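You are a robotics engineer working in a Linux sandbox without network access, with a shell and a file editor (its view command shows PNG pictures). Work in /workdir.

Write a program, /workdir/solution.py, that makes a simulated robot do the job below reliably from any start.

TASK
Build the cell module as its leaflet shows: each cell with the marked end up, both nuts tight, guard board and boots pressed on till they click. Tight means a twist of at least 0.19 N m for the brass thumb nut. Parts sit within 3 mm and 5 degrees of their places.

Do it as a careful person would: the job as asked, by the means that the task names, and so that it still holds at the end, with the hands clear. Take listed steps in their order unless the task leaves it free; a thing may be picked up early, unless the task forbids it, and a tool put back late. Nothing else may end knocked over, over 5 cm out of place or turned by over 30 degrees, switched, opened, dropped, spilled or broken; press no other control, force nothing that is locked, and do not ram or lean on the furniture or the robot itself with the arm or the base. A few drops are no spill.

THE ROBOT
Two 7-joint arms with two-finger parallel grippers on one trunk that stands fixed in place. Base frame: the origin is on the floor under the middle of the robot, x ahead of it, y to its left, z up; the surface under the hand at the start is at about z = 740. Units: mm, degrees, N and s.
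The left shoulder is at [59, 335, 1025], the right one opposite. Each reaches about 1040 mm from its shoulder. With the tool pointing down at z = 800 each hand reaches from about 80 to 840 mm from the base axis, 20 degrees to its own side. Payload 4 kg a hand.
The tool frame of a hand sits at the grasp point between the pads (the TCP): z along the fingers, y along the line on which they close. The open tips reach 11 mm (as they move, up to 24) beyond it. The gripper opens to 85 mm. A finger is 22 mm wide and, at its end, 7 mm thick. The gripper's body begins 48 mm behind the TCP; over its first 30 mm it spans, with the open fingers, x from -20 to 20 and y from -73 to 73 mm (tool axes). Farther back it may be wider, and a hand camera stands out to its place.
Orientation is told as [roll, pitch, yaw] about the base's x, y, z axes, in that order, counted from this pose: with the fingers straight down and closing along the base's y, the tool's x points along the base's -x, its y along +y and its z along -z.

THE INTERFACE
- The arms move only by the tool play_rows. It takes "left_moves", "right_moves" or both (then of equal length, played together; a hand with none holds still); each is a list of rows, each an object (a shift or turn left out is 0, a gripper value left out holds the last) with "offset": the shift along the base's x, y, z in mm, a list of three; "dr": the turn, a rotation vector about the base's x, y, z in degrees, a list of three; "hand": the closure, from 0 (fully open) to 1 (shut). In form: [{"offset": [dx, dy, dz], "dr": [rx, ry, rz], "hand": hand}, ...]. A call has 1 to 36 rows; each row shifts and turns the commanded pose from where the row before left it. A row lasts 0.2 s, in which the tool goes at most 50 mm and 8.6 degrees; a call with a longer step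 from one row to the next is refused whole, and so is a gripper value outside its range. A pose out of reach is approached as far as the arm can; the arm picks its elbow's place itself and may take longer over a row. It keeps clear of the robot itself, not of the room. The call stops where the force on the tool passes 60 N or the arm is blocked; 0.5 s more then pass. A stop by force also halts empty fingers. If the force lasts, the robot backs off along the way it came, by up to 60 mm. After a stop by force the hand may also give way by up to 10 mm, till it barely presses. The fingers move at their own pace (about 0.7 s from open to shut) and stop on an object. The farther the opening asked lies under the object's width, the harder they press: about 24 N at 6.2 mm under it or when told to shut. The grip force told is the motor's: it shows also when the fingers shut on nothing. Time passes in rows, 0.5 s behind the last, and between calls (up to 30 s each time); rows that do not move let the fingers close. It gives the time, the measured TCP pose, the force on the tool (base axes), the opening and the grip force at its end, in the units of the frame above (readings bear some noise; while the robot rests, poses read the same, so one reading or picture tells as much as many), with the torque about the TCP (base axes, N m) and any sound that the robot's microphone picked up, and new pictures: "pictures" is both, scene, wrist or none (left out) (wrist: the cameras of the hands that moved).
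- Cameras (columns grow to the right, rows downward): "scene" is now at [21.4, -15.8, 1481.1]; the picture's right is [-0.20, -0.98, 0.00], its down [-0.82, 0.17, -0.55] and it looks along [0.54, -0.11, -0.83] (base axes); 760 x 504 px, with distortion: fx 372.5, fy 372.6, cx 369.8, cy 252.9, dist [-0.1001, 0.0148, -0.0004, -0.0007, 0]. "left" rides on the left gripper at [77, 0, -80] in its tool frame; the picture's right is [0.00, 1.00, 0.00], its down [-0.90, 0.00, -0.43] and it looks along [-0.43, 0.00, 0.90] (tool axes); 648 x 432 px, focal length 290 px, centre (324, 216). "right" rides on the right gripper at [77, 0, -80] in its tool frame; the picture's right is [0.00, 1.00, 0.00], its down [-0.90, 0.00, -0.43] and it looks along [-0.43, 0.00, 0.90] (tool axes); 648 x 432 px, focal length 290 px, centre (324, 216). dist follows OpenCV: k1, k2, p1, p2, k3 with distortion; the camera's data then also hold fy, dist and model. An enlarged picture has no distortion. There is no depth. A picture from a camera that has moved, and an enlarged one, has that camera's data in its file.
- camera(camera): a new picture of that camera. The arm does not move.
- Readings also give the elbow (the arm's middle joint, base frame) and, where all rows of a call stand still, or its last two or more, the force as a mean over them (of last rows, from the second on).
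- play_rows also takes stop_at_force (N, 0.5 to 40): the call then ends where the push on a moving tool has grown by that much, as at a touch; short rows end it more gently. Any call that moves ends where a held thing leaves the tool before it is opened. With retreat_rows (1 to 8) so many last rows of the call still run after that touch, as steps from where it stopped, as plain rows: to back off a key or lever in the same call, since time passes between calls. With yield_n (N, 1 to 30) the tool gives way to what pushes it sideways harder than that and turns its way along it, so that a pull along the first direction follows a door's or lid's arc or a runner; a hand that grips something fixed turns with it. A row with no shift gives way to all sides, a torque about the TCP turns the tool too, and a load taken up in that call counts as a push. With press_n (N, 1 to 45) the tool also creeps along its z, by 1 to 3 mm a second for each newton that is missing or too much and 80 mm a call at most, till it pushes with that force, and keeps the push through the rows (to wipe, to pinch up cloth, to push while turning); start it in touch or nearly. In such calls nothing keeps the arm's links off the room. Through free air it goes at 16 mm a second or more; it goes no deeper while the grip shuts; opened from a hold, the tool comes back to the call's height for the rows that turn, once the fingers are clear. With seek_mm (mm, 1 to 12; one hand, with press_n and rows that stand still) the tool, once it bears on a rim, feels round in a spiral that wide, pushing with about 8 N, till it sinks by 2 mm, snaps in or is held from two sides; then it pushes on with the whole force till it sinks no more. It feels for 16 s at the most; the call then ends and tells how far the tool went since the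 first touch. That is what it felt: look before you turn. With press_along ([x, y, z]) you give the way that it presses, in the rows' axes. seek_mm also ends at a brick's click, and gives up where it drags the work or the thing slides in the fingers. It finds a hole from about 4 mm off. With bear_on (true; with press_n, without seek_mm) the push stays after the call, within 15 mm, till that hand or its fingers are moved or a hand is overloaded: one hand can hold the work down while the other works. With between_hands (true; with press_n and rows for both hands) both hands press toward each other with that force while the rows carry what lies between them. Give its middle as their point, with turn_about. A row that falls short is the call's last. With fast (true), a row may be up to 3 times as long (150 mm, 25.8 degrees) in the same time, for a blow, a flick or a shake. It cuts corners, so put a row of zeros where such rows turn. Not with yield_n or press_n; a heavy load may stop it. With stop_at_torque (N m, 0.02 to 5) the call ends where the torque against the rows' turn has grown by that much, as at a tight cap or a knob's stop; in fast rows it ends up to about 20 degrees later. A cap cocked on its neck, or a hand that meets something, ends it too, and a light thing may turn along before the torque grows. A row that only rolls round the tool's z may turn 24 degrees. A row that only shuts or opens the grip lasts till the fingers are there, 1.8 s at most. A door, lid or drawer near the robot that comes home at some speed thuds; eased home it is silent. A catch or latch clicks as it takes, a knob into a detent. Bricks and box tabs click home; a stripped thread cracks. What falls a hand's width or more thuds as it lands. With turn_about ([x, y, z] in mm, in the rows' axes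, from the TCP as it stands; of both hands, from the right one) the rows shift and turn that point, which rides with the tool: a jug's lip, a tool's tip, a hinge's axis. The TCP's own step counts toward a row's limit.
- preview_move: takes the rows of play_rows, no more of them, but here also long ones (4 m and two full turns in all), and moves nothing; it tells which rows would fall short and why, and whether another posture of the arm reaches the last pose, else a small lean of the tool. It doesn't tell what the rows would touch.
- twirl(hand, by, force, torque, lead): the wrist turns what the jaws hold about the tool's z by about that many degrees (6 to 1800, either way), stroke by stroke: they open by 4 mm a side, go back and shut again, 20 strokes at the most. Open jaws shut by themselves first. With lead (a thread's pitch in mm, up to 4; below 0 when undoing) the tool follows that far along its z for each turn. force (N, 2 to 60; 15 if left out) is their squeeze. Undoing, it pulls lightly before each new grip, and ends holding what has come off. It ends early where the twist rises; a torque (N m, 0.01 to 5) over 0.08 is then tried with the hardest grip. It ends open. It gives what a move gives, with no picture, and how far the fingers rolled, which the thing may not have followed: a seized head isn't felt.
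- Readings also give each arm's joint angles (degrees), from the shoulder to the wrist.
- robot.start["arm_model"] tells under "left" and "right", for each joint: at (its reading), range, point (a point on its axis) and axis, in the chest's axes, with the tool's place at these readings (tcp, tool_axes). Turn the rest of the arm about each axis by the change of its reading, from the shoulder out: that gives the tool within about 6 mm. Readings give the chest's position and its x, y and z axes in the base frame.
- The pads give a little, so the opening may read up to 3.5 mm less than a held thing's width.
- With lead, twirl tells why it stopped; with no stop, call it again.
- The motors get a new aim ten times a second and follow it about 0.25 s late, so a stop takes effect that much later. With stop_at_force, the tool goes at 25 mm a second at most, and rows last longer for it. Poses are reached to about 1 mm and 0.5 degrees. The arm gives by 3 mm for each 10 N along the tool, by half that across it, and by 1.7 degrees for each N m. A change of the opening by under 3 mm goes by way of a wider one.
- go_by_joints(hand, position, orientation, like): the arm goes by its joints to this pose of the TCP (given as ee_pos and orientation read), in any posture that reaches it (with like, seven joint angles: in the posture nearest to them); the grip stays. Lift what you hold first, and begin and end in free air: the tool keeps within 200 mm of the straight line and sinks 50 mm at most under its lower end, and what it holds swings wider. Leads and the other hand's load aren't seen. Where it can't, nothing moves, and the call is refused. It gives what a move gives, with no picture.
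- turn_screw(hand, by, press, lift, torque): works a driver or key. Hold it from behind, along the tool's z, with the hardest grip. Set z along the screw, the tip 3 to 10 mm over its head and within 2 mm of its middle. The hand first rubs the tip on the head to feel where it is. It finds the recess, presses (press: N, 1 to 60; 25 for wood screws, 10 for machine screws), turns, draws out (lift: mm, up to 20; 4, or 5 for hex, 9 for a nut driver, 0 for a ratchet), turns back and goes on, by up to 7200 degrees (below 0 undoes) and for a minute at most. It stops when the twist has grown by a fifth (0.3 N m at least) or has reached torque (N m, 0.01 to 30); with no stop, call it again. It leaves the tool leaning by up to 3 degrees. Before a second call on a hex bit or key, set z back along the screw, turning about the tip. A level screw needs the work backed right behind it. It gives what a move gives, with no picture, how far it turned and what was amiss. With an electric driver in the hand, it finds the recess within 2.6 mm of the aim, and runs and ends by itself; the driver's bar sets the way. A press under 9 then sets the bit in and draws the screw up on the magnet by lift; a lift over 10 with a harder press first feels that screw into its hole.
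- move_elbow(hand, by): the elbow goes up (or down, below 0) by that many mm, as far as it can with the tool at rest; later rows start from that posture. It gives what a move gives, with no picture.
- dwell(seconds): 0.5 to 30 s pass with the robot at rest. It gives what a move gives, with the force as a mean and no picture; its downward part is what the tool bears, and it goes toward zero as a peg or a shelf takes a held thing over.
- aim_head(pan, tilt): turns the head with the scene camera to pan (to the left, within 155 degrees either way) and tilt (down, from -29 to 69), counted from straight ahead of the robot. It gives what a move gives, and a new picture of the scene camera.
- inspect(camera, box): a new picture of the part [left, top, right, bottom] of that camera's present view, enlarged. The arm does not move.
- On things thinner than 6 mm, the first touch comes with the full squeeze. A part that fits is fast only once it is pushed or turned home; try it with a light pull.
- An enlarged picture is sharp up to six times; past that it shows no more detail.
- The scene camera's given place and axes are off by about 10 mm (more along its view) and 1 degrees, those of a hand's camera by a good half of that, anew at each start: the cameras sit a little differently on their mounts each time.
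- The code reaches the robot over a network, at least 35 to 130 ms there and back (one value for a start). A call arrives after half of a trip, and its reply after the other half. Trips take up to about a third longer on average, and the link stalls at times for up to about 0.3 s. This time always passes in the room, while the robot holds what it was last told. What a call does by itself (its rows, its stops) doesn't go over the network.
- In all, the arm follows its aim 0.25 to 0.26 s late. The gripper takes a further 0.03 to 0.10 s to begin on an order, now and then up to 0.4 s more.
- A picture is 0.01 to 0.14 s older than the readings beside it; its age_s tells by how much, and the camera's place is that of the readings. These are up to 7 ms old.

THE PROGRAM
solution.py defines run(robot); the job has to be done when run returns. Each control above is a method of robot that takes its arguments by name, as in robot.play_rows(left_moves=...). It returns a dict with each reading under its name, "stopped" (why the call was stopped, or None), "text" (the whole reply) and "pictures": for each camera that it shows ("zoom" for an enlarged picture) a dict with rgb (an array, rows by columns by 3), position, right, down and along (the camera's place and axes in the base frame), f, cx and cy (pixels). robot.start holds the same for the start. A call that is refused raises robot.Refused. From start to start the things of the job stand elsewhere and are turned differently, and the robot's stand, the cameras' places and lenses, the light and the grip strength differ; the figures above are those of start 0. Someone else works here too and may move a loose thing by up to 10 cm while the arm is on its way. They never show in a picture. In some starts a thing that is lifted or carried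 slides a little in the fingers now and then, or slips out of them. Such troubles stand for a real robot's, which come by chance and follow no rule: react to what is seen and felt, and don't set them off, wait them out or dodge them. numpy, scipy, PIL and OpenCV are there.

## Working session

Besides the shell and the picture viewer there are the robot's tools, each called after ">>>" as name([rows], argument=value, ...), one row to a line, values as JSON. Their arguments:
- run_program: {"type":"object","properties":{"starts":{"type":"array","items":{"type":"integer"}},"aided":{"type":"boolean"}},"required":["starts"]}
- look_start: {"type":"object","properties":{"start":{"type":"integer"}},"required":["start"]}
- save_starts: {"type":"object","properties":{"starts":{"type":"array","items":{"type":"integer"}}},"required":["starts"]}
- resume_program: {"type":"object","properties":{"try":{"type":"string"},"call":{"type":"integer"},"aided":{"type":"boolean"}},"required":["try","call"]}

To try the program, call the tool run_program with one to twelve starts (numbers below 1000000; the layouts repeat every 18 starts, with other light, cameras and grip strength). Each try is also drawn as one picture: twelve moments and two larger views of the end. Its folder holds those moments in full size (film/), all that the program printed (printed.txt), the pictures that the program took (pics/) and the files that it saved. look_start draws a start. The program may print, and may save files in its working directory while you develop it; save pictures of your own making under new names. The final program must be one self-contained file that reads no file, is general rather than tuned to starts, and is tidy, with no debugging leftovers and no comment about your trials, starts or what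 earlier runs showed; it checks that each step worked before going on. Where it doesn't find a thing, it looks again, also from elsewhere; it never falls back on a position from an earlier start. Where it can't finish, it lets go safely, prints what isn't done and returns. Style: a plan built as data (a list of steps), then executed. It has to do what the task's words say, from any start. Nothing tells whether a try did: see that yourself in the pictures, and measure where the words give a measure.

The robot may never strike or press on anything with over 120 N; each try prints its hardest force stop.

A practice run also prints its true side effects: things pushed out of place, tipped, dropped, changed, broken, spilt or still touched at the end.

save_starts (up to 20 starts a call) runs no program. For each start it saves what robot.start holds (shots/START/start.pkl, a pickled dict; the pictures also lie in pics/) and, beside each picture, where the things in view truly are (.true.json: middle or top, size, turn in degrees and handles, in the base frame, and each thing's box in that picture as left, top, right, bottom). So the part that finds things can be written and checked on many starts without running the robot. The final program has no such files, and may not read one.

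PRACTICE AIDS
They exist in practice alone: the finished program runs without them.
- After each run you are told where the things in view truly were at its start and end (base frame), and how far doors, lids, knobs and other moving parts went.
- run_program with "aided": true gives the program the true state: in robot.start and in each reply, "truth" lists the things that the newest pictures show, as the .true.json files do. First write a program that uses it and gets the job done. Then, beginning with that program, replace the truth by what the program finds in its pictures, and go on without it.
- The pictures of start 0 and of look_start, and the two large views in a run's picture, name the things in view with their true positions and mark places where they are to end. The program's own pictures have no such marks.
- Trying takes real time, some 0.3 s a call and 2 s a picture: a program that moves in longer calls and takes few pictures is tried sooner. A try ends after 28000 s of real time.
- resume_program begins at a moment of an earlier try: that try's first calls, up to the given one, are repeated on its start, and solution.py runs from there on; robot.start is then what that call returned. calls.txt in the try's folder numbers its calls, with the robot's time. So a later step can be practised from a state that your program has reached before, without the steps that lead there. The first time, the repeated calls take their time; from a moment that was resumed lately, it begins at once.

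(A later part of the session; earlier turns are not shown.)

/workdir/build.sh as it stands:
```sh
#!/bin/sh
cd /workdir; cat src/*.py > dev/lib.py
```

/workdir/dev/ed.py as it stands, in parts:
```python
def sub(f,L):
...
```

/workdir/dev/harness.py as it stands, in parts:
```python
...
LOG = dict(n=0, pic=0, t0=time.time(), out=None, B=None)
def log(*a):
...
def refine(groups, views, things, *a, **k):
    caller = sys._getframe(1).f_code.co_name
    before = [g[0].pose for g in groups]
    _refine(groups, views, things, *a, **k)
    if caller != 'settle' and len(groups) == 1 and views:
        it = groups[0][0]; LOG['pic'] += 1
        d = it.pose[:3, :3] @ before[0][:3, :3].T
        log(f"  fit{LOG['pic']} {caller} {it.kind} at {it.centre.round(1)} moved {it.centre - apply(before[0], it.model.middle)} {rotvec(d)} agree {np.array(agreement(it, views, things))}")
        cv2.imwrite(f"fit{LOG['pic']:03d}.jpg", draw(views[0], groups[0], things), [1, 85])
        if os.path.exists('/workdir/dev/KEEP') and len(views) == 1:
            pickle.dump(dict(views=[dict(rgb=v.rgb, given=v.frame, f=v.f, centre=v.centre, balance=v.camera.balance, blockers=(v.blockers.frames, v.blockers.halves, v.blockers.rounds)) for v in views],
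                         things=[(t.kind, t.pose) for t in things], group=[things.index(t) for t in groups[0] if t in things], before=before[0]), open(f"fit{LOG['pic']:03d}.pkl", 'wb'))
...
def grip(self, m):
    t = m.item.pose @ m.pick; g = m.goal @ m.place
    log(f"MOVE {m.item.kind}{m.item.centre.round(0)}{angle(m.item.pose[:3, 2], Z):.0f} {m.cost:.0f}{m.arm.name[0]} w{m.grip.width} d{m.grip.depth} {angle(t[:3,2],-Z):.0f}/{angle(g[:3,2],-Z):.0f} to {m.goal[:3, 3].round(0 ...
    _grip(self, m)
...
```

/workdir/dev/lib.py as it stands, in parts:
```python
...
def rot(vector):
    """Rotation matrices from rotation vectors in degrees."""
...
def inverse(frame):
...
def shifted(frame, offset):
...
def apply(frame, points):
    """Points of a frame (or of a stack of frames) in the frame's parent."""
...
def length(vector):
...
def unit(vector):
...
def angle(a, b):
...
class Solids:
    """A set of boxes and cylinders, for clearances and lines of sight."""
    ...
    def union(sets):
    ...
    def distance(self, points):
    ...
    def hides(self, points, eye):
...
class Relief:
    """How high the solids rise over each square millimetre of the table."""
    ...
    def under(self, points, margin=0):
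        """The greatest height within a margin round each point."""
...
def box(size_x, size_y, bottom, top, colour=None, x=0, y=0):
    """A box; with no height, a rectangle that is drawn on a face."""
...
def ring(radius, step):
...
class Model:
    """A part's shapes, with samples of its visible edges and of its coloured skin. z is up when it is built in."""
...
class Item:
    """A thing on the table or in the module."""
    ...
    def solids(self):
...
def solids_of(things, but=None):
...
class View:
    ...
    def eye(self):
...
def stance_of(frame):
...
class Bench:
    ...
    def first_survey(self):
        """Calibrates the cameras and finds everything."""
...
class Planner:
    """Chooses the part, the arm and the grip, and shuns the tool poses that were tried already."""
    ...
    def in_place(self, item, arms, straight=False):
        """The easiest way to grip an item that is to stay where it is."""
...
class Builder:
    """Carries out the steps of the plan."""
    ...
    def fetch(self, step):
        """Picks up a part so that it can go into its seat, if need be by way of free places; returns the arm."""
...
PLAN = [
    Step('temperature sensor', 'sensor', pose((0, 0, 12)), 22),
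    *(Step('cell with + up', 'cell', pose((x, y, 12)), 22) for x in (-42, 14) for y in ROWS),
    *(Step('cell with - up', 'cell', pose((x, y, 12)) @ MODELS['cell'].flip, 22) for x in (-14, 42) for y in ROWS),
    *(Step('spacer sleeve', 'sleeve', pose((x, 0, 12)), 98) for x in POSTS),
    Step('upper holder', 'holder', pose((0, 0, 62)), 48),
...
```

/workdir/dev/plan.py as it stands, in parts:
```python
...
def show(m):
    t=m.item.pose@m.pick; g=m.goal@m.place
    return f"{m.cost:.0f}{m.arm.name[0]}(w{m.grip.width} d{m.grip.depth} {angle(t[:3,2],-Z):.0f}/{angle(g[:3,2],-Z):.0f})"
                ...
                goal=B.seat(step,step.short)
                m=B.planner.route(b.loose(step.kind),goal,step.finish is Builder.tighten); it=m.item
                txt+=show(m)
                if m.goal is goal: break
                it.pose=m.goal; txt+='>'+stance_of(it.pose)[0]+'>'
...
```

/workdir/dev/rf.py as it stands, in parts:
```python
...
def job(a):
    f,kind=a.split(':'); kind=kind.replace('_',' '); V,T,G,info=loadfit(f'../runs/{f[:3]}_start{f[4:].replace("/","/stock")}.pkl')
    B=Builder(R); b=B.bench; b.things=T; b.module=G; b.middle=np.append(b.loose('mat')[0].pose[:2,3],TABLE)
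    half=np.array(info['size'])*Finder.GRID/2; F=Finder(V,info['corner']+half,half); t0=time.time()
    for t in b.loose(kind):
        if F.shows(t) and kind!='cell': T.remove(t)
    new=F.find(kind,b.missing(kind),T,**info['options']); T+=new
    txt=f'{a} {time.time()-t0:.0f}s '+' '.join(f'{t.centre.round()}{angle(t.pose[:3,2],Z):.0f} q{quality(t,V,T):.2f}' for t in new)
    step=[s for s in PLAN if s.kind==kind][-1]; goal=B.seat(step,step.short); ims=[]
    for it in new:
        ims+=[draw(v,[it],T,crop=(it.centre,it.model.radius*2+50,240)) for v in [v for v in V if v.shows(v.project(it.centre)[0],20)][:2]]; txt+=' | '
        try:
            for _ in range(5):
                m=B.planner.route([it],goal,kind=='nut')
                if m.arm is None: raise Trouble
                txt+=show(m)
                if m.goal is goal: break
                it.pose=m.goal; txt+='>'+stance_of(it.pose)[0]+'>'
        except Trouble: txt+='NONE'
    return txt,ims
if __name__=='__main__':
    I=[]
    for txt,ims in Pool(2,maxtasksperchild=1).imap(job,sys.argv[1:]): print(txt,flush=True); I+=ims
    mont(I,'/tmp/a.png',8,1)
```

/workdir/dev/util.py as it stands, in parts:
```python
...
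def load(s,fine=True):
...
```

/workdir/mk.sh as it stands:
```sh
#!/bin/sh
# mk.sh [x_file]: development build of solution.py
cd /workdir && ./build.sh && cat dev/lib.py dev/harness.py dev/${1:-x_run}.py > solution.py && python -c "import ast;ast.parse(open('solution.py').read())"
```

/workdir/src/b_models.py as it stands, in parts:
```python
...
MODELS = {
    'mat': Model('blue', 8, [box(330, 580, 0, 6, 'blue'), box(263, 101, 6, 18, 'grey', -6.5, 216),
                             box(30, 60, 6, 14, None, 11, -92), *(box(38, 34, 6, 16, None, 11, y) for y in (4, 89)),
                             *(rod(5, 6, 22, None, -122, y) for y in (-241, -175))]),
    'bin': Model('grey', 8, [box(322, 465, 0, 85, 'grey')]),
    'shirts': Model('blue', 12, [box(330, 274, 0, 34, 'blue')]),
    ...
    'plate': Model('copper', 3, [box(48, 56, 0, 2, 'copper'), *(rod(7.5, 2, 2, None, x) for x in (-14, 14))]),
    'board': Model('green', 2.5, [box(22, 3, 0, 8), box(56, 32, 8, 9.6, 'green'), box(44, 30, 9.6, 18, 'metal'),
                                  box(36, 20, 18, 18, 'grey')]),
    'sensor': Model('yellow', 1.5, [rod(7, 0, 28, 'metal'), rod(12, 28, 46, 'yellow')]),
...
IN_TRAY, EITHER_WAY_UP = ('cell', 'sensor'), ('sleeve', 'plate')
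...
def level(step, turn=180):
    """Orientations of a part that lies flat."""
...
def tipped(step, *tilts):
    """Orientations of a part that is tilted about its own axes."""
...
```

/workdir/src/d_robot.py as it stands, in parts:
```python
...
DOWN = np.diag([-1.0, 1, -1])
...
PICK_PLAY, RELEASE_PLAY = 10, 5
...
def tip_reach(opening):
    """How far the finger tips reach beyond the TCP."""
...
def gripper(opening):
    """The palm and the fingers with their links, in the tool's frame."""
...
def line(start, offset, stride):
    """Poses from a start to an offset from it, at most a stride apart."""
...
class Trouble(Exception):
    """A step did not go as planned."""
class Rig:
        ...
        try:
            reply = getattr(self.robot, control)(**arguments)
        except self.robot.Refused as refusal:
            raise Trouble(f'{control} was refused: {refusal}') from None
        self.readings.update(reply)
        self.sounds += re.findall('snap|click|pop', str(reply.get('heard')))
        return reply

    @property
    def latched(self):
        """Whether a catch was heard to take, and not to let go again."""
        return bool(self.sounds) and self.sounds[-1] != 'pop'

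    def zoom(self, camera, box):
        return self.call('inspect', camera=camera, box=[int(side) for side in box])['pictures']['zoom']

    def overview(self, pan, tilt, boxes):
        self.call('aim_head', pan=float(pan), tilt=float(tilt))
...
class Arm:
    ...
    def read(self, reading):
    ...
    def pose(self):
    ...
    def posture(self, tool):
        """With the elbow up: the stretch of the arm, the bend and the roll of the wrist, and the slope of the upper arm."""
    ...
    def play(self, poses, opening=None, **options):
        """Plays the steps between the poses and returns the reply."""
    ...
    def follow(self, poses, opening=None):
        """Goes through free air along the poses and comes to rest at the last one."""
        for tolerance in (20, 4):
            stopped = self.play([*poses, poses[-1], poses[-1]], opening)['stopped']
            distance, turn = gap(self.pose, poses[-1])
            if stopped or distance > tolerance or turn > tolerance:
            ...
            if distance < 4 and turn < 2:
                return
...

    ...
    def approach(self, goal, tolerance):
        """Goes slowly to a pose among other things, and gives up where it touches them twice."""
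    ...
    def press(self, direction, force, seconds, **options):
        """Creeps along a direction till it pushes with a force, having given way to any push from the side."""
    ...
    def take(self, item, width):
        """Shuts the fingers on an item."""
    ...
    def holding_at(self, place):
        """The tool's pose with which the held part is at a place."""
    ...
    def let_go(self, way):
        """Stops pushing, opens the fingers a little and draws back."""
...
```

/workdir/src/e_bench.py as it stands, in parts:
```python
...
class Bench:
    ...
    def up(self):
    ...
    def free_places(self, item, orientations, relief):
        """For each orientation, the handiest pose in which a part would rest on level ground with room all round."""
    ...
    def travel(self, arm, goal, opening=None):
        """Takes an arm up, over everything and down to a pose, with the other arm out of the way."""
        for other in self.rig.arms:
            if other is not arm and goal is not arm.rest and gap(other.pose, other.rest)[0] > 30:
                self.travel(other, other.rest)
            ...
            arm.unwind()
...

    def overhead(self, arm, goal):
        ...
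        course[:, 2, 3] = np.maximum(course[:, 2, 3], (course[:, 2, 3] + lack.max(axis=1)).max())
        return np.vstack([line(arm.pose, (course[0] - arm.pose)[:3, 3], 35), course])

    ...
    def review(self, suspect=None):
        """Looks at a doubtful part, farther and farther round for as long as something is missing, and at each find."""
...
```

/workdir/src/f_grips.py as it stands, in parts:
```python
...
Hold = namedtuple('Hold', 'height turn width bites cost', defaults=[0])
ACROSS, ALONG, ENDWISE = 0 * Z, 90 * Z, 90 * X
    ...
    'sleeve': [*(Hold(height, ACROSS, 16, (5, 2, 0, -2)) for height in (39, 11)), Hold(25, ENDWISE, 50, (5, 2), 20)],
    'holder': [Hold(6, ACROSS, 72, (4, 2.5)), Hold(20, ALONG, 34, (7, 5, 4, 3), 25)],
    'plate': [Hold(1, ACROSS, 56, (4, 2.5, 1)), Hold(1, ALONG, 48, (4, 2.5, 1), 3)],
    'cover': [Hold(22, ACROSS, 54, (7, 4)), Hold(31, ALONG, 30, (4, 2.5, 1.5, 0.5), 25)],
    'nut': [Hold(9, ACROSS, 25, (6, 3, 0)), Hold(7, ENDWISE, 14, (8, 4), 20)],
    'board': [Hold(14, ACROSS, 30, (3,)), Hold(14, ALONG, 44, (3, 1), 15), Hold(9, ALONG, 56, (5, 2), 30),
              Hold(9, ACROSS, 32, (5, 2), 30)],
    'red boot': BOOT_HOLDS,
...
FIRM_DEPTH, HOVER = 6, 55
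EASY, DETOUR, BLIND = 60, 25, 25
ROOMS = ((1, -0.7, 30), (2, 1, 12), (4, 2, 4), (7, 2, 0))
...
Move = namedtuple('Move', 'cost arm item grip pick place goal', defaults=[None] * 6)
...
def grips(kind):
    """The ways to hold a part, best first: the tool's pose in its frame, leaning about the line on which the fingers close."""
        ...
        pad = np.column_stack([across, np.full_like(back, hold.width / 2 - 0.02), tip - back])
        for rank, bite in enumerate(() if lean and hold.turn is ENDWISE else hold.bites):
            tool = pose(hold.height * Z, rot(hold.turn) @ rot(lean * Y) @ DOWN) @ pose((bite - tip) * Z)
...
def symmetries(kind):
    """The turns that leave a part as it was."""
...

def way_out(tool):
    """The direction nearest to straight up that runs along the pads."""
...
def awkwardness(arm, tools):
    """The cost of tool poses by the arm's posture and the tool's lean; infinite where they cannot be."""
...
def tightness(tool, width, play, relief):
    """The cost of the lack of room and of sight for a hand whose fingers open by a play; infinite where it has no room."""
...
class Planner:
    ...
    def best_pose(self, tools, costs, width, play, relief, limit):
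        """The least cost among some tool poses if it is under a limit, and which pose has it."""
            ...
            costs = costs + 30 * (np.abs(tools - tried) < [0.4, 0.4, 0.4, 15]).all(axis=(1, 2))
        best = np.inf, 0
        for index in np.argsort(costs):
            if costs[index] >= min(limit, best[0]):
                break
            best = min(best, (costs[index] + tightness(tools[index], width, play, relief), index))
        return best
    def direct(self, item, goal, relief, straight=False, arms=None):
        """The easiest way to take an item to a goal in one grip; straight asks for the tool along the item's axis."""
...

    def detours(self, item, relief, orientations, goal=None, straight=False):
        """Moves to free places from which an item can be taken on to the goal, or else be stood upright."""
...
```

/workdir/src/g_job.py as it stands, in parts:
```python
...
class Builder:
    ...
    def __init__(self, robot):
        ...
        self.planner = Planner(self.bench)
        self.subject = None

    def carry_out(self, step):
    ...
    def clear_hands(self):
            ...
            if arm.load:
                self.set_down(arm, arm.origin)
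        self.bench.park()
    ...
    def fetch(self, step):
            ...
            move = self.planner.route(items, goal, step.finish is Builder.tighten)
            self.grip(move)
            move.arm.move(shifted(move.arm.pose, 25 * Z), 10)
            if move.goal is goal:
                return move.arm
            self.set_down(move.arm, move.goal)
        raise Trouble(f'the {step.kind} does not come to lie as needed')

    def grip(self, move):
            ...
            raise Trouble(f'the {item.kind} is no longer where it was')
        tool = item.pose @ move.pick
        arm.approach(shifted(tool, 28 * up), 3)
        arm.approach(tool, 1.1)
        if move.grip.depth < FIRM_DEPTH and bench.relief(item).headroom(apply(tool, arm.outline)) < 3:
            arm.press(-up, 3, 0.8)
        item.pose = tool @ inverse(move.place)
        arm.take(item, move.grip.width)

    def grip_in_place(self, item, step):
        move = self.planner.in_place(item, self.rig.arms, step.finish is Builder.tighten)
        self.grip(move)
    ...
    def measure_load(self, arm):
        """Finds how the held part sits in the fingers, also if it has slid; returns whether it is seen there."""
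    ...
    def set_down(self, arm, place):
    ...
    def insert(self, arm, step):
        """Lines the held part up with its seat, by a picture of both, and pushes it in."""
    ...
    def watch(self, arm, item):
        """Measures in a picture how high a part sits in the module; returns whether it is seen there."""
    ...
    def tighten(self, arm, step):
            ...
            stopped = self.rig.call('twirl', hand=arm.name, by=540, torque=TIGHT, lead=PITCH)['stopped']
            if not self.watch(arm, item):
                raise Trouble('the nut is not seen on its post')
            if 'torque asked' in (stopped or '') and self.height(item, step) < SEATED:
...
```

View /tmp/a.png

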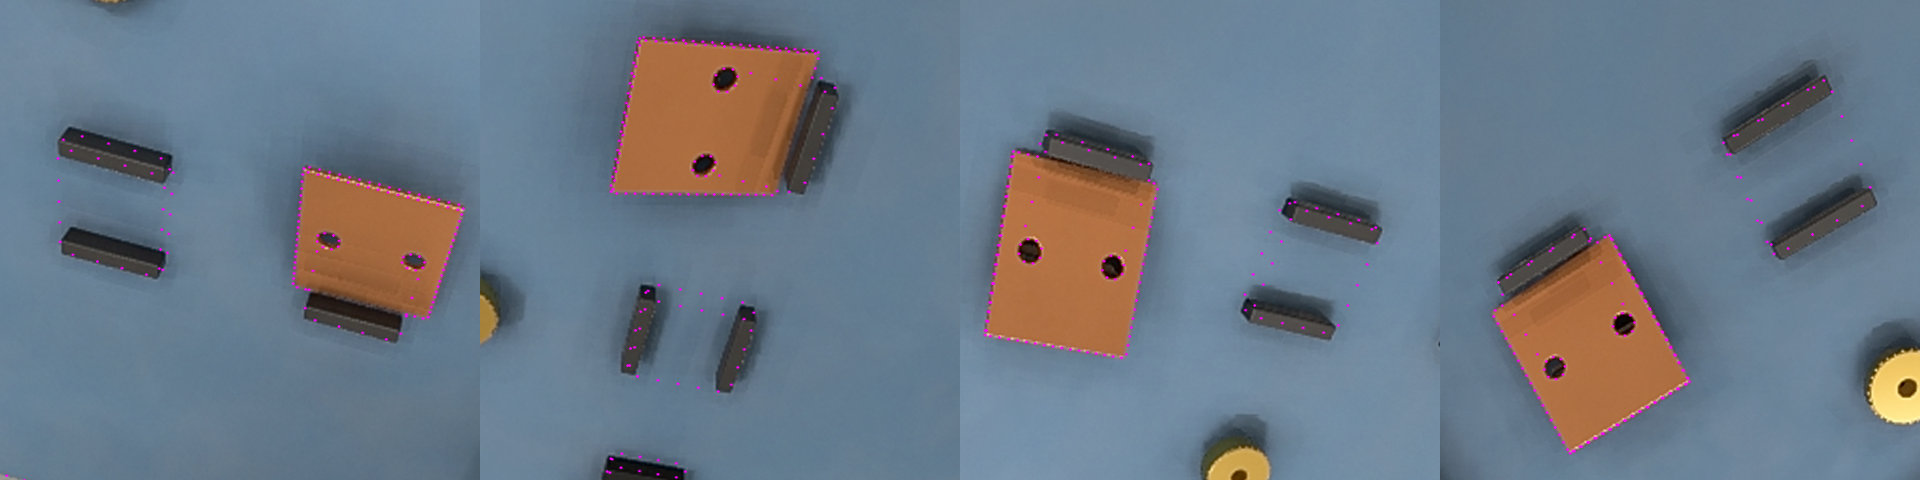

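```bash
cd /workdir; cp -r src /tmp/src_c5; cat > /tmp/e3.py <<'E'
import sys; sys.path.insert(0,'/workdir/dev')
from ed import sub
sub('src/b_models.py',[("""    'board': Model('green', 2.5, [box(22, 3, 0, 8), box(56, 32, 8, 9.6, 'green'), box(44, 30, 9.6, 18, 'metal'),
                                  box(36, 20, 18, 18, 'grey')]),""","""    'board': Model('green', 2.5, [box(22, 1, 0, 6), box(30, 8, 6, 8.4), box(56, 34, 8.4, 10, 'green'),
                                  box(44, 30.5, 10, 18, 'metal'), box(36, 20, 18, 18, 'grey')]),"""),
("*(box(38, 34, 6, 16, None, 11, y) for y in (4, 89)),","*(box(6, 34, 6, 16, None, x, y) for x in (-5, 27) for y in (4, 89)),")])
sub('src/d_robot.py',[('''    @property
    def outline(self):''','''    def within_reach(self, tools):
        """The poses, drawn toward the shoulder where the arm would be stretched out."""
        inward = unit((self.shoulder - tools[:, :3, 3]) * (1, 1, 0))
        return shifted(tools, inward * np.maximum(self.posture(tools)[0] - 724, 0)[:, None])

    @property
    def outline(self):'''),
("for tolerance in (20, 4):","for tolerance in (20, 10, 5):")])
sub('src/e_bench.py',[("if other is not arm and goal is not arm.rest and gap","if other is not arm and goal is not arm.rest and not other.load and gap"),
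("""        return np.vstack([line(arm.pose""","""        course = arm.within_reach(course)
        return np.vstack([line(arm.pose""")])
s=open('src/f_grips.py').read()
a=s.index('    def detours'); 
s=s[:a]+'''    def detours(self, item, relief, orientations, goal, straight):
        """Moves to free places, at the cost of going on from there to the goal or to another free place."""
        for place, drop in itertools.product(self.bench.free_places(item, orientations, relief), (0, 6)):
            move = self.direct(item, shifted(place, drop * Z), relief)
            if move.arm:
                moved = Item(item.kind, place)
                costs = [self.direct(moved, goal, relief, straight).cost]
                if stance_of(place) == 'lying':
                    ends = self.bench.free_places(item, standing(item.kind, goal), relief)
                    costs += [self.direct(moved, end, relief).cost + EASY for end in ends]
                yield move._replace(cost=move.cost + DETOUR + 7 * drop + min(costs), goal=place)

    def meeting(self, giver, item, in_hand, width):
        """The easiest pose in which to offer a held item with its top to the other hand, and how that takes it."""
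        taker, best = next(arm for arm in self.bench.rig.arms if arm is not giver), Move(np.inf)
        offers = pose(MEETING, rot(90 * giver.side * X) @ level(15, 360)) @ pose(-item.model.middle)
        giving, holder = giver.strain(offers @ inverse(in_hand)), gripper(width).solids.moved(inverse(in_hand))
        for grip, turn in itertools.product(grips(item.kind), symmetries(item.kind)):
            tool = turn @ grip.tool
            if tool[2, 2] < -0.999 and grip.cost < best.cost:
                strain = np.maximum(giving, taker.strain(offers @ tool))
                room = holder.distance(apply(line(tool, 40 * Z, 10), gripper(grip.width).hull)).min()
                if strain.min() < 0.8 and room > 1:
                    cost = grip.cost + 25 * strain.min() + 40 / room
                    best = min(best, Move(cost, taker, item, grip, tool, tool, offers[strain.argmin()]), key=cost_of)
        return best

    def handovers(self, item, relief):
        """Ways to pick up an item so that the other hand can take it by its top."""
        for arm in self.bench.rig.arms:
            move = self.direct(item, item.pose, relief, arms=[arm])
            if move.arm:
                onward = self.meeting(arm, item, inverse(move.pick), move.grip.width)
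                yield move._replace(cost=move.cost + HANDOVER + onward.cost, place=move.pick, goal=None)

    def route(self, items, goal, straight):
        """The first move of the easiest way to get one of the items to a goal; one without a goal begins a handover."""
        reliefs = {item: self.bench.relief(item) for item in items}
        moves = [Move(np.inf)] + [self.direct(item, goal, reliefs[item], straight) for item in items]
        if min(map(cost_of, moves)) > EASY:
            for item in items:
                moves += self.detours(item, reliefs[item], standing(item.kind, goal), goal, straight)
        if min(map(cost_of, moves)) > HANDOVER:
            for item in items:
                moves += self.detours(item, reliefs[item], lying(item.kind), goal, straight)
                if item.kind not in IN_TRAY + EITHER_WAY_UP and item.pose[2, 2] < 0.7:
                    moves += self.handovers(item, reliefs[item])
        return min(moves, key=cost_of)

    def resting_place(self, arm):
        """Where the held part is easiest to set down; by preference where it came from."""
        item, relief, alike = arm.load, self.bench.relief(arm.load), symmetries(arm.load.kind)
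        places = [arm.origin, *self.bench.free_places(item, standing(item.kind, arm.origin) + lying(item.kind), relief)]
        places = (np.array(places)[:, None] @ alike).reshape(-1, 4, 4)
        tools = arm.holding_at(places)
        costs = awkwardness(arm, tools) + EASY * (np.arange(len(places)) >= len(alike))
        index = self.best_pose(shifted(tools, 3 * Z), costs, arm.width, RELEASE_PLAY, relief, np.inf)[1]
        self.tried.append(tools[index])
        return places[index]

    def drag(self, item):
        """How to draw an item with a finger tip to where it has more room: the arm, its tool's pose and the stroke."""
        others, relief = solids_of(self.bench.things, item), self.bench.relief(item)
        skin, strokes = apply(item.pose, item.model.skin), STROKE * ring(1, 0.5)
        crowding = sum(np.clip(relief.under(skin + part * strokes[:, None], margin) - skin[:, 2].min(), 0, 25).mean(axis=1)
                       for part, margin in ((0.2, 1), (0.5, 4), (1, 15)))
        tops = skin[(item.model.normals @ item.pose[2, :3] > 0.6) & ~item.solids.hides(skin, 5000 * Z + item.centre)]
        tops = np.random.default_rng(len(self.tried)).permutation(tops)[:16]
        axes = np.array([tilt @ DOWN @ yaw for tilt in (np.eye(3), *rot(25 * ring(1, 1))) for yaw in level(30, 360)])
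        tools = (pose(tops[:, None] + 3 * Z, axes) @ pose(-tip_reach(0) * Z)).reshape(-1, 4, 4)
        aside = np.repeat(length((tops - item.centre)[:, :2]), len(axes))
        for stroke in strokes[np.argsort(crowding + 8 * unit(strokes) @ item.pose[:3, 2])][:6]:
            swept = Relief(Solids.union(others.moved(pose(-part * stroke)) for part in (0, 0.3, 0.6, 1)))
            found = {arm: self.best_pose(tools, awkwardness(arm, tools) + aside, 0, 0, swept, 120) for arm in self.bench.rig.arms}
            arm = min(found, key=found.get)
            if found[arm][0] < np.inf:
                self.tried.append(tools[found[arm][1]])
                return arm, self.tried[-1], stroke
        raise Trouble(f'there is no way to reach the {item.kind}')


'''
open('src/f_grips.py','w').write(s)
sub('src/f_grips.py',[("        best = np.inf, 0\n","        best = np.inf, costs.argmin()\n"),
("            best = min(best, (costs[index] + tightness(tools[index], width, play, relief), index))","            best = min(best, (costs[index] + tightness(tools[index], width, play, relief), index), key=lambda pair: pair[0])"),
("EASY, DETOUR, BLIND = 60, 25, 25","EASY, DETOUR, BLIND, HANDOVER = 60, 25, 25, 160\nMEETING, STROKE = (540, 0, 1020), 36"),
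("Hold(20, ALONG, 34, (7, 5, 4, 3), 25)]","Hold(20, ALONG, 34, (7, 5, 4, 3), 25), Hold(6, ENDWISE, 12, (-22,), 25)]"),
("Hold(31, ALONG, 30, (4, 2.5, 1.5, 0.5), 25)]","Hold(31, ALONG, 30, (4, 2.5, 1.5, 0.5), 25), Hold(17.5, ENDWISE, 17, (-15,), 25)]"),
("Hold(9, ACROSS, 32, (5, 2), 30)","Hold(9, ACROSS, 34, (5, 2), 30)"),
("() if lean and hold.turn is ENDWISE else","() if lean and model.round and hold.turn is ENDWISE else"),
('''def way_out(tool):''','''def standing(kind, like):
    """The orientations in which a part can be stood on the table, with the same end up as in a pose."""
    yaws = [] if kind == 'sensor' else level(180 if MODELS[kind].round else 30)
    return [yaw @ rot(180 * X * (like[2, 2] < -0.5)) for yaw in yaws]


def lying(kind):
    return tipped(60, 90 * X) if MODELS[kind].round else []


def way_out(tool):''')])
sub('src/g_job.py',[("        self.subject = None\n","        self.subject, self.fumbles = None, 0\n"),
("self.set_down(arm, arm.origin)","self.set_down(arm, self.planner.resting_place(arm))"),
('''            self.grip(move)
            move.arm.move(shifted(move.arm.pose, 25 * Z), 10)
            if move.goal is goal:
                return move.arm
            self.set_down(move.arm, move.goal)
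        raise Trouble(f'the {step.kind} does not come to lie as needed')
''','''            if move.arm is None or self.fumbles >= 2:
                self.drag(move.item or items[0])
                raise Trouble(f'the {step.kind} could not be gripped where it lay')
            self.grip(move)
            move.arm.move(shifted(move.arm.pose, 25 * Z), 10)
            if move.goal is goal:
                return move.arm
            if move.goal is None:
                self.turn_over(move.arm)
            else:
                self.set_down(move.arm, move.goal)
        raise Trouble(f'the {step.kind} does not come to lie as needed')

    def drag(self, item):
        """Draws a part out of a tight spot with the shut fingers."""
        self.subject, self.fumbles = item, 0
        arm, tool, stroke = self.planner.drag(item)
        self.bench.travel(arm, shifted(tool, 35 * Z), 0)
        arm.approach(shifted(tool, 12 * Z), 2)
        for seconds in (2.4, 1, 1, 1):
            arm.press(-Z, 5, seconds)
            if arm.play(line(arm.pose, stroke / 4, 3), stop_at_force=10)['stopped']:
                break
        arm.move(shifted(arm.pose, 50 * Z), 15)

    def turn_over(self, giver):
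        """Hands the held part to the other hand, which sets it down the right way up."""
        item = giver.load
        self.measure_load(giver)
        move = self.planner.meeting(giver, item, giver.in_hand, giver.width)
        if move.arm is None:
            raise Trouble(f'the {item.kind} sits askew in the fingers')
        self.bench.travel(giver, giver.holding_at(move.goal))
        tool = item.pose @ move.pick
        self.bench.travel(move.arm, tool @ pose(-80 * Z), move.grip.width + PICK_PLAY)
        move.arm.approach(tool @ pose(-28 * Z), 1.5)
        move.arm.approach(tool, 1.1)
        move.arm.take(item, move.grip.width)
        giver.let_go(-giver.pose[:3, 2])
        self.clear_hands()
        self.bench.review(item)
'''),
("""        tool = item.pose @ move.pick
        arm.approach(shifted(tool, 28 * up), 3)""","""        tool = item.pose @ move.pick
        self.fumbles += 1
        arm.approach(shifted(tool, 28 * up), 3)"""),
("arm.press(-up, 3, 0.8)","arm.press(-up, 8, 1.8)"),
("""        arm.take(item, move.grip.width)

    def grip_in_place""","""        arm.take(item, move.grip.width)
        self.fumbles = 0

    def grip_in_place"""),
("""            if not self.watch(arm, item):
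                raise Trouble('the nut is not seen on its post')""","""            if arm.opening < arm.width - 6 or not self.watch(arm, item):
                raise Trouble('the nut is not on its post')"""),
])
E
python /tmp/e3.py; ./build.sh; cd dev; python - <<'E'
from ed import sub
sub('plan.py',[("t=m.item.pose@m.pick; g=m.goal@m.place","t=m.item.pose@m.pick; g=t if m.goal is None else m.goal@m.place"),
("it=m.item\n","it=m.item\n                if m.arm is None or m.goal is None: raise Trouble\n")])
sub('rf.py',[("                if m.goal is goal: break\n","""                if m.goal is goal: break
                if m.goal is None:
                    h=B.planner.meeting(m.arm,it,inverse(m.pick),m.grip.width); a=h.arm; txt+=f'>H{h.cost:.0f} w{h.grip.width} d{h.grip.depth}>'
                    a.load,a.width,a.origin,a.in_hand=it,h.grip.width,h.goal,inverse(h.pick); it.pose=h.goal; it.pose=B.planner.resting_place(a); continue
"""),("except Trouble: txt+='NONE'","""except Trouble:
            txt+='NONE'
            try: a,t,s=B.planner.drag(it); txt+=f' drag {a.name} {t[:3,3]-it.centre} {angle(t[:3,2],-Z):.0f} {s}'
            except Trouble: txt+=' nodrag'
        txt+=f' {time.time()-t0:.0f}s'""")])
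sub('harness.py',[("g = m.goal @ m.place","g = t if m.goal is None else m.goal @ m.place"),("to {m.goal[:3, 3].round(0)}","to {'HAND' if m.goal is None else m.goal[:3, 3].round(0)}")])
E
(ulimit -v 2500000; timeout 570 python rf.py 023_57/0863:cover 023_60/0837:cover 023_58/1080:board 023_59/0680:board 023_62/1168:board 023_55/0189:sensor 023_65/0135:sensor 023_61/0853:plate 023_62/0749:plate 023_58/0517:plate 023_38/1232:black_boot 023_61/0685:holder 023_38/0853:red_boot 023_58/0797:nut)
```

```text
023_57/0863:cover 5s [ 574. -155.  772.]85 q0.68 | 222r(w17 d11.0 5/5)>H32 w30 d7.5>2r(w54 d10.5 0/2) 10s
023_60/0837:cover 15s [ 593. -143.  772.]155 q0.47 | 211r(w54 d11.0 24/24)>H27 w30 d7.5>3r(w54 d11.0 6/6) 21s
023_58/1080:board 17s [ 553. -157.  777.]152 q0.64 | NONE drag right [15.04357653 -6.25073818 25.41874282] 25 [31.87641692 16.73003419  0.        ] 22s
023_59/0680:board 2s [ 637. -136.  755.]180 q0.62 | 193r(w56 d5.5 0/0)>H2 w30 d6.5>4r(w30 d6.5 0/1) 8s
023_62/1168:board 2s [ 590. -157.  755.]179 q0.55 | 251r(w34 d5.0 25/25)>H18 w44 d6.5>1r(w30 d6.5 0/2) 8s
023_55/0189:sensor 7s [ 539. -149.  883.]152 q0.45 | 151l(w12 d3.0 56/6)>l>74l(w12 d4.5 36/58) 26s
023_65/0135:sensor 7s [584. 167. 758.]66 q0.61 | NONE drag right [-15.85585474  -7.08311281  25.22063324] 25 [-26.94638693 -23.8724157   -0.        ] 26s
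023_61/0853:plate 4s [621.  50. 757.]20 q0.77 | 187l(w48 d4.5 8/12)>u>98l(w56 d1.5 0/3) 23s
023_62/0749:plate 5s [539.  -7. 755.]12 q0.60 | 233l(w48 d3.5 22/12)>u>98r(w56 d1.5 0/2) 28s
023_58/0517:plate 4s [ 623. -128.  747.]1 q0.84 [680. -53. 763.]18 q0.33 | NONE drag right [ 2.66100339 -3.08874215 27.98458616] 0 [  4.33932049 -35.73751947  -0.        ] 11s | 18r(w56 d4.5 18/2) 11s
023_38/1232:black_boot 2s [593. -75. 755.]87 q0.68 | NONE drag right [ 0.68610151 -1.03933044 35.87813463] 0 [  4.33932049 -35.73751947  -0.        ] 11s
023_61/0685:holder 21s [548.  55. 760.]154 q0.69 | 271l(w72 d8.0 26/26)>H27 w34 d11.0>21l(w72 d8.5 6/6) 26s
023_38/0853:red_boot 1s [559. -98. 757.]179 q0.72 | 110l(w18 d5.0 47/42)>l>51l(w18 d4.5 42/49) 13s
023_58/0797:nut 0s [ 595. -424.  753.]178 q0.56 | 194r(w25 d5.0 5/5)>H22 w25 d10.5>1r(w25 d10.5 0/2) 8s
```

```bash
cd /workdir; cat > dev/x_flip.py <<'E'

def run(robot):
    LOG['out'] = open('out.txt', 'w'); cv2.setNumThreads(1)
    try: experiment(robot)
    except Exception: log('CRASH', traceback.format_exc())
def reverse_meeting(self, giver, item, in_hand, width):
    taker, best = next(arm for arm in self.bench.rig.arms if arm is not giver), Move(np.inf)
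    offers = pose(MEETING, rot(-90 * giver.side * X) @ level(15, 360)) @ pose(-item.model.middle)
    giving, holder = giver.strain(offers @ inverse(in_hand)), gripper(width).solids.moved(inverse(in_hand))
    for grip, turn in itertools.product(grips(item.kind), symmetries(item.kind)):
      for dx in (0, 30) if item.kind in ('cover', 'holder') else (0,):
        tool = turn @ shifted(grip.tool, dx * X)
        if tool[2, 2] > 0.999 and grip.cost < best.cost:
            strain = np.maximum(giving, taker.strain(offers @ tool))
            room = holder.distance(apply(line(tool, -40 * Z, 10), gripper(grip.width).hull)).min()
            if strain.min() < 0.8 and room > 1:
                best = min(best, Move(grip.cost + 25 * strain.min() + 40 / room, taker, item, grip, tool, tool, offers[strain.argmin()]), key=cost_of)
    return best
def get(B, kind):
    b = B.bench; step = [s for s in PLAN if s.kind == kind][-1]; B.planner.tried.clear()
    loose = b.loose
    if kind in ('nut', 'plate'):
        other = max(loose(kind), key=lambda t: length(t.centre - B.subject.centre)); b.module.append(other)
    for attempt in range(5):
        try:
            B.clear_hands(); b.review(B.subject)
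            arm = B.fetch(step); ok = B.measure_load(arm); log('RES got', kind, ok, attempt); B.clear_hands(); break
        except Trouble as t: log('RES trouble', kind, t)
    del b.module[1:]
def experiment(robot):
    B = Builder(robot); b = B.bench; b.first_survey(); P = B.planner
    n = int(robot.start['left_ee_pos'][0] * 10) % 2
    for kind in [('nut', 'holder', 'plate'), ('board', 'cover', 'plate')][n]:
      log('STEP 0', kind)
      try:
        it = B.subject = b.loose(kind)[0]
        if kind == 'plate':
            for _ in range(3):
                c = it.centre; B.drag(it); B.clear_hands(); b.review(it); it = B.subject = min(b.loose(kind), key=lambda t: length(t.centre - c)); log('RES dragged', it.centre - c, angle(it.pose[:3, 2], Z))
        else:
            m = P.in_place(it, B.rig.arms); B.grip(m); m.arm.move(shifted(m.arm.pose, 25 * Z), 10)
            P.meeting = lambda *a: reverse_meeting(P, *a)
            def flipped(arm):
                arm.origin = pose((0, 0, 2000), rot(180 * X)); return Planner.resting_place(P, arm)
            P.resting_place = flipped
            try: B.turn_over(m.arm)
            finally: del P.meeting, P.resting_place
            log('RES flipped', [(t.centre, angle(t.pose[:3, 2], Z)) for t in b.loose(kind)])
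            B.subject = min(b.loose(kind), key=lambda t: t.pose[2, 2])
      except Trouble as t: log('RES setup trouble', kind, t)
      get(B, kind)
E
./mk.sh x_flip
```

```text
(no output)
```

>>> run_program(starts=[1,2,6,9,12,15], aided=true)

```text
start 1: the program ran to its end; ended at 1331 s after 503 calls; force stops 0; side effects: none; picture: runs/025_start1/film.png
truly, at the start (base frame, mm): module base middle [462.0, -115.0, 798.0], turned 91.0 degrees; temperature sensor middle [713.0, 142.0, 769.0], turned -164.0 degrees; teal cell middle [349.0, 226.0, 775.0], turned 126.0 degrees; teal cell middle [631.0, 123.0, 781.0], turned 83.0 degrees; teal cell middle [559.0, 190.0, 781.0], turned -177.0 degrees; teal cell middle [718.0, 244.0, 781.0], turned -130.0 degrees; teal cell middle [612.0, 190.0, 781.0], turned -83.0 degrees; teal cell middle [665.0, 244.0, 781.0], turned -36.0 degrees; teal cell middle [612.0, 245.0, 781.0], turned 11.0 degrees; teal cell middle [718.0, 189.0, 781.0], turned 58.0 degrees; spacer sleeve middle [599.0, -129.0, 771.0], turned -15.0 degrees; spacer sleeve middle [654.0, -228.0, 771.0], turned 176.0 degrees; upper cell holder middle [784.0, 53.0, 760.0], turned -91.0 degrees; copper bus plate middle [683.0, 89.0, 757.0], turned -91.0 degrees; copper bus plate middle [682.0, 4.0, 757.0], turned -91.0 degrees; clamp cover middle [748.0, -164.0, 764.0], turned 83.0 degrees
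truly, at the end (base frame, mm): module base middle [462.0, -115.0, 798.0], turned 91.0 degrees; temperature sensor middle [713.0, 141.0, 769.0], turned -164.0 degrees; teal cell middle [349.0, 226.0, 775.0], turned 126.0 degrees; teal cell middle [631.0, 122.0, 781.0], turned 83.0 degrees; teal cell middle [559.0, 190.0, 781.0], turned -177.0 degrees; teal cell middle [718.0, 243.0, 781.0], turned -130.0 degrees; teal cell middle [612.0, 190.0, 781.0], turned -83.0 degrees; teal cell middle [665.0, 244.0, 781.0], turned -36.0 degrees; teal cell middle [612.0, 245.0, 781.0], turned 11.0 degrees; teal cell middle [718.0, 188.0, 781.0], turned 58.0 degrees; spacer sleeve middle [599.0, -129.0, 771.0], turned -15.0 degrees; spacer sleeve middle [654.0, -228.0, 771.0], turned 176.0 degrees; upper cell holder middle [755.0, 20.0, 760.0], turned -88.0 degrees; copper bus plate middle [420.0, 163.0, 741.0], turned -120.0 degrees; copper bus plate middle [681.0, 4.0, 757.0], turned -91.0 degrees; clamp cover middle [747.0, -164.0, 764.0], turned 83.0 degrees

start 2: the program ran to its end; ended at 1387 s after 558 calls; force stops 0; side effects: none; picture: runs/025_start2/film.png
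truly, at the start (base frame, mm): module base middle [393.0, 67.0, 798.0], turned -103.0 degrees; temperature sensor middle [503.0, 7.0, 769.0], turned 52.0 degrees; teal cell middle [445.0, 255.0, 775.0], turned 65.0 degrees; teal cell middle [616.0, 200.0, 781.0], turned 137.0 degrees; teal cell middle [510.0, 200.0, 781.0], turned -176.0 degrees; teal cell middle [669.0, 255.0, 781.0], turned -129.0 degrees; teal cell middle [589.0, -49.0, 781.0], turned -94.0 degrees; teal cell middle [616.0, 255.0, 781.0], turned -35.0 degrees; teal cell middle [563.0, 255.0, 781.0], turned 12.0 degrees; teal cell middle [669.0, 200.0, 781.0], turned 59.0 degrees; spacer sleeve middle [496.0, -37.0, 771.0], turned 33.0 degrees; spacer sleeve middle [571.0, 5.0, 771.0], turned -90.0 degrees; upper cell holder middle [737.0, 65.0, 760.0], turned -90.0 degrees; copper bus plate middle [635.0, 100.0, 757.0], turned -90.0 degrees; copper bus plate middle [635.0, 15.0, 757.0], turned -90.0 degrees; clamp cover middle [736.0, -164.0, 764.0], turned -111.0 degrees
truly, at the end (base frame, mm): module base middle [393.0, 67.0, 798.0], turned -103.0 degrees; temperature sensor middle [503.0, 7.0, 769.0], turned 52.0 degrees; teal cell middle [445.0, 255.0, 775.0], turned 65.0 degrees; teal cell middle [616.0, 200.0, 781.0], turned 137.0 degrees; teal cell middle [510.0, 200.0, 781.0], turned -176.0 degrees; teal cell middle [669.0, 255.0, 781.0], turned -129.0 degrees; teal cell middle [589.0, -49.0, 781.0], turned -94.0 degrees; teal cell middle [616.0, 255.0, 781.0], turned -35.0 degrees; teal cell middle [563.0, 255.0, 781.0], turned 12.0 degrees; teal cell middle [669.0, 200.0, 781.0], turned 59.0 degrees; spacer sleeve middle [496.0, -37.0, 771.0], turned 33.0 degrees; spacer sleeve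 middle [571.0, 5.0, 771.0], turned -90.0 degrees; upper cell holder middle [361.0, -148.0, 754.0], turned 30.0 degrees; copper bus plate middle [635.0, 100.0, 757.0], turned -90.0 degrees; copper bus plate middle [521.0, 89.0, 747.0], turned 0.0 degrees; clamp cover middle [736.0, -164.0, 764.0], turned -111.0 degrees

start 6: the program ran to its end; ended at 1391 s after 515 calls; force stops 0; side effects: none; picture: runs/025_start6/film.png
truly, at the start (base frame, mm): module base middle [508.0, -58.0, 801.0], turned 76.0 degrees; temperature sensor middle [834.0, 201.0, 763.0], turned -95.0 degrees; teal cell middle [384.0, 97.0, 775.0], turned -73.0 degrees; teal cell middle [616.0, 100.0, 781.0], turned 137.0 degrees; teal cell middle [510.0, 100.0, 781.0], turned -176.0 degrees; teal cell middle [669.0, 155.0, 781.0], turned -129.0 degrees; teal cell middle [563.0, 100.0, 781.0], turned -82.0 degrees; teal cell middle [616.0, 155.0, 781.0], turned -35.0 degrees; teal cell middle [563.0, 155.0, 781.0], turned 12.0 degrees; teal cell middle [669.0, 100.0, 781.0], turned 59.0 degrees; spacer sleeve middle [625.0, -391.0, 765.0], turned 32.0 degrees; spacer sleeve middle [423.0, -256.0, 765.0], turned -1.0 degrees; upper cell holder middle [737.0, -35.0, 760.0], turned -90.0 degrees; copper bus plate middle [635.0, 0.0, 757.0], turned -90.0 degrees; copper bus plate middle [635.0, -85.0, 757.0], turned -90.0 degrees; clamp cover middle [739.0, -235.0, 764.0], turned 76.0 degrees
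truly, at the end (base frame, mm): module base middle [508.0, -58.0, 801.0], turned 76.0 degrees; temperature sensor middle [834.0, 201.0, 763.0], turned -95.0 degrees; teal cell middle [384.0, 97.0, 775.0], turned -73.0 degrees; teal cell middle [616.0, 100.0, 781.0], turned 137.0 degrees; teal cell middle [510.0, 100.0, 781.0], turned -176.0 degrees; teal cell middle [669.0, 155.0, 781.0], turned -129.0 degrees; teal cell middle [563.0, 100.0, 781.0], turned -82.0 degrees; teal cell middle [616.0, 155.0, 781.0], turned -35.0 degrees; teal cell middle [563.0, 155.0, 781.0], turned 12.0 degrees; teal cell middle [669.0, 100.0, 781.0], turned 59.0 degrees; spacer sleeve middle [625.0, -391.0, 765.0], turned 32.0 degrees; spacer sleeve middle [423.0, -256.0, 765.0], turned -1.0 degrees; upper cell holder middle [737.0, -35.0, 760.0], turned -90.0 degrees; copper bus plate middle [635.0, 0.0, 757.0], turned -90.0 degrees; copper bus plate middle [635.0, -92.0, 757.0], turned 94.0 degrees; clamp cover middle [333.0, -91.0, 758.0], turned 0.0 degrees

start 9: the program ran to its end; ended at 1286 s after 491 calls; force stops 0; side effects: none; picture: runs/025_start9/film.png
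truly, at the start (base frame, mm): module base middle [487.0, 34.0, 798.0], turned -175.0 degrees; temperature sensor middle [462.0, 119.0, 763.0], turned 71.0 degrees; teal cell middle [566.0, 202.0, 781.0], turned 90.0 degrees; teal cell middle [668.0, 104.0, 781.0], turned -90.0 degrees; teal cell middle [566.0, 147.0, 781.0], turned -176.0 degrees; teal cell middle [725.0, 203.0, 781.0], turned -129.0 degrees; teal cell middle [619.0, 147.0, 781.0], turned -82.0 degrees; teal cell middle [672.0, 202.0, 781.0], turned -35.0 degrees; teal cell middle [619.0, 202.0, 781.0], turned 12.0 degrees; teal cell middle [725.0, 148.0, 781.0], turned 59.0 degrees; spacer sleeve middle [392.0, -252.0, 765.0], turned 81.0 degrees; spacer sleeve middle [562.0, -186.0, 771.0], turned 124.0 degrees; upper cell holder middle [786.0, -10.0, 760.0], turned -87.0 degrees; copper bus plate middle [692.0, 47.0, 757.0], turned -90.0 degrees; copper bus plate middle [692.0, -38.0, 757.0], turned -90.0 degrees; clamp cover middle [794.0, -202.0, 764.0], turned -90.0 degrees
truly, at the end (base frame, mm): module base middle [487.0, 34.0, 798.0], turned -175.0 degrees; temperature sensor middle [462.0, 119.0, 763.0], turned 71.0 degrees; teal cell middle [566.0, 202.0, 781.0], turned 90.0 degrees; teal cell middle [668.0, 104.0, 781.0], turned -90.0 degrees; teal cell middle [566.0, 147.0, 781.0], turned -176.0 degrees; teal cell middle [725.0, 203.0, 781.0], turned -129.0 degrees; teal cell middle [619.0, 147.0, 781.0], turned -82.0 degrees; teal cell middle [672.0, 202.0, 781.0], turned -35.0 degrees; teal cell middle [619.0, 202.0, 781.0], turned 12.0 degrees; teal cell middle [725.0, 148.0, 781.0], turned 59.0 degrees; spacer sleeve middle [392.0, -252.0, 765.0], turned 81.0 degrees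; spacer sleeve middle [562.0, -186.0, 771.0], turned 124.0 degrees; upper cell holder middle [786.0, -10.0, 760.0], turned -87.0 degrees; copper bus plate middle [692.0, 47.0, 757.0], turned -90.0 degrees; copper bus plate middle [686.0, -50.0, 757.0], turned 87.0 degrees; clamp cover middle [345.0, 143.0, 758.0], turned 60.0 degrees

start 12: the program ran to its end; ended at 1857 s after 702 calls; force stops 0; side effects: none; picture: runs/025_start12/film.png
truly, at the start (base frame, mm): module base middle [465.0, -83.0, 798.0], turned 35.0 degrees; temperature sensor middle [765.0, -102.0, 769.0], turned 31.0 degrees; teal cell middle [475.0, 192.0, 751.0], turned 90.0 degrees; teal cell middle [637.0, 107.0, 781.0], turned 163.0 degrees; teal cell middle [560.0, 150.0, 781.0], turned -176.0 degrees; teal cell middle [719.0, 205.0, 781.0], turned -129.0 degrees; teal cell middle [590.0, 103.0, 781.0], turned 95.0 degrees; teal cell middle [666.0, 205.0, 781.0], turned -35.0 degrees; teal cell middle [613.0, 205.0, 781.0], turned 12.0 degrees; teal cell middle [719.0, 150.0, 781.0], turned 59.0 degrees; spacer sleeve middle [463.0, 90.0, 765.0], turned 121.0 degrees; spacer sleeve middle [440.0, -282.0, 765.0], turned -129.0 degrees; upper cell holder middle [787.0, 15.0, 760.0], turned -90.0 degrees; copper bus plate middle [685.0, 50.0, 757.0], turned -90.0 degrees; copper bus plate middle [685.0, -35.0, 757.0], turned -90.0 degrees; clamp cover middle [783.0, -230.0, 764.0], turned -103.0 degrees
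truly, at the end (base frame, mm): module base middle [465.0, -83.0, 798.0], turned 35.0 degrees; temperature sensor middle [765.0, -102.0, 769.0], turned 31.0 degrees; teal cell middle [475.0, 192.0, 751.0], turned 90.0 degrees; teal cell middle [637.0, 107.0, 781.0], turned 163.0 degrees; teal cell middle [560.0, 150.0, 781.0], turned -176.0 degrees; teal cell middle [719.0, 205.0, 781.0], turned -129.0 degrees; teal cell middle [590.0, 103.0, 781.0], turned 95.0 degrees; teal cell middle [666.0, 205.0, 781.0], turned -35.0 degrees; teal cell middle [613.0, 205.0, 781.0], turned 12.0 degrees; teal cell middle [719.0, 150.0, 781.0], turned 59.0 degrees; spacer sleeve middle [463.0, 90.0, 765.0], turned 121.0 degrees; spacer sleeve middle [440.0, -282.0, 765.0], turned -129.0 degrees; upper cell holder middle [787.0, 15.0, 760.0], turned -90.0 degrees; copper bus plate middle [685.0, 50.0, 757.0], turned -90.0 degrees; copper bus plate middle [687.0, -42.0, 757.0], turned -86.0 degrees; clamp cover middle [358.0, 153.0, 758.0], turned 150.0 degrees

start 15: the program ran to its end; ended at 1279 s after 505 calls; force stops 0; side effects: none; picture: runs/025_start15/film.png
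truly, at the start (base frame, mm): module base middle [575.0, 10.0, 801.0], turned -90.0 degrees; temperature sensor middle [829.0, 202.0, 769.0], turned -163.0 degrees; teal cell middle [363.0, 204.0, 775.0], turned 114.0 degrees; teal cell middle [666.0, 200.0, 781.0], turned 137.0 degrees; teal cell middle [560.0, 200.0, 781.0], turned -176.0 degrees; teal cell middle [719.0, 255.0, 781.0], turned -129.0 degrees; teal cell middle [592.0, 156.0, 781.0], turned -3.0 degrees; teal cell middle [666.0, 255.0, 781.0], turned -35.0 degrees; teal cell middle [613.0, 255.0, 781.0], turned 12.0 degrees; teal cell middle [719.0, 200.0, 781.0], turned 59.0 degrees; spacer sleeve middle [596.0, -222.0, 771.0], turned 21.0 degrees; spacer sleeve middle [493.0, -204.0, 765.0], turned 36.0 degrees; upper cell holder middle [787.0, 65.0, 760.0], turned -90.0 degrees; copper bus plate middle [685.0, 100.0, 757.0], turned -90.0 degrees; copper bus plate middle [685.0, 15.0, 757.0], turned -90.0 degrees; clamp cover middle [787.0, -150.0, 764.0], turned -90.0 degrees
truly, at the end (base frame, mm): module base middle [575.0, 10.0, 801.0], turned -90.0 degrees; temperature sensor middle [829.0, 202.0, 769.0], turned -163.0 degrees; teal cell middle [363.0, 204.0, 775.0], turned 114.0 degrees; teal cell middle [666.0, 200.0, 781.0], turned 137.0 degrees; teal cell middle [560.0, 200.0, 781.0], turned -176.0 degrees; teal cell middle [719.0, 255.0, 781.0], turned -129.0 degrees; teal cell middle [592.0, 156.0, 781.0], turned -3.0 degrees; teal cell middle [666.0, 255.0, 781.0], turned -35.0 degrees; teal cell middle [613.0, 255.0, 781.0], turned 12.0 degrees; teal cell middle [719.0, 200.0, 781.0], turned 59.0 degrees; spacer sleeve middle [596.0, -222.0, 771.0], turned 21.0 degrees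; spacer sleeve middle [493.0, -204.0, 765.0], turned 36.0 degrees; upper cell holder middle [787.0, 65.0, 760.0], turned -90.0 degrees; copper bus plate middle [685.0, 100.0, 757.0], turned -90.0 degrees; copper bus plate middle [684.0, 5.0, 757.0], turned -91.0 degrees; clamp cover middle [372.0, 51.0, 758.0], turned 60.0 degrees
```

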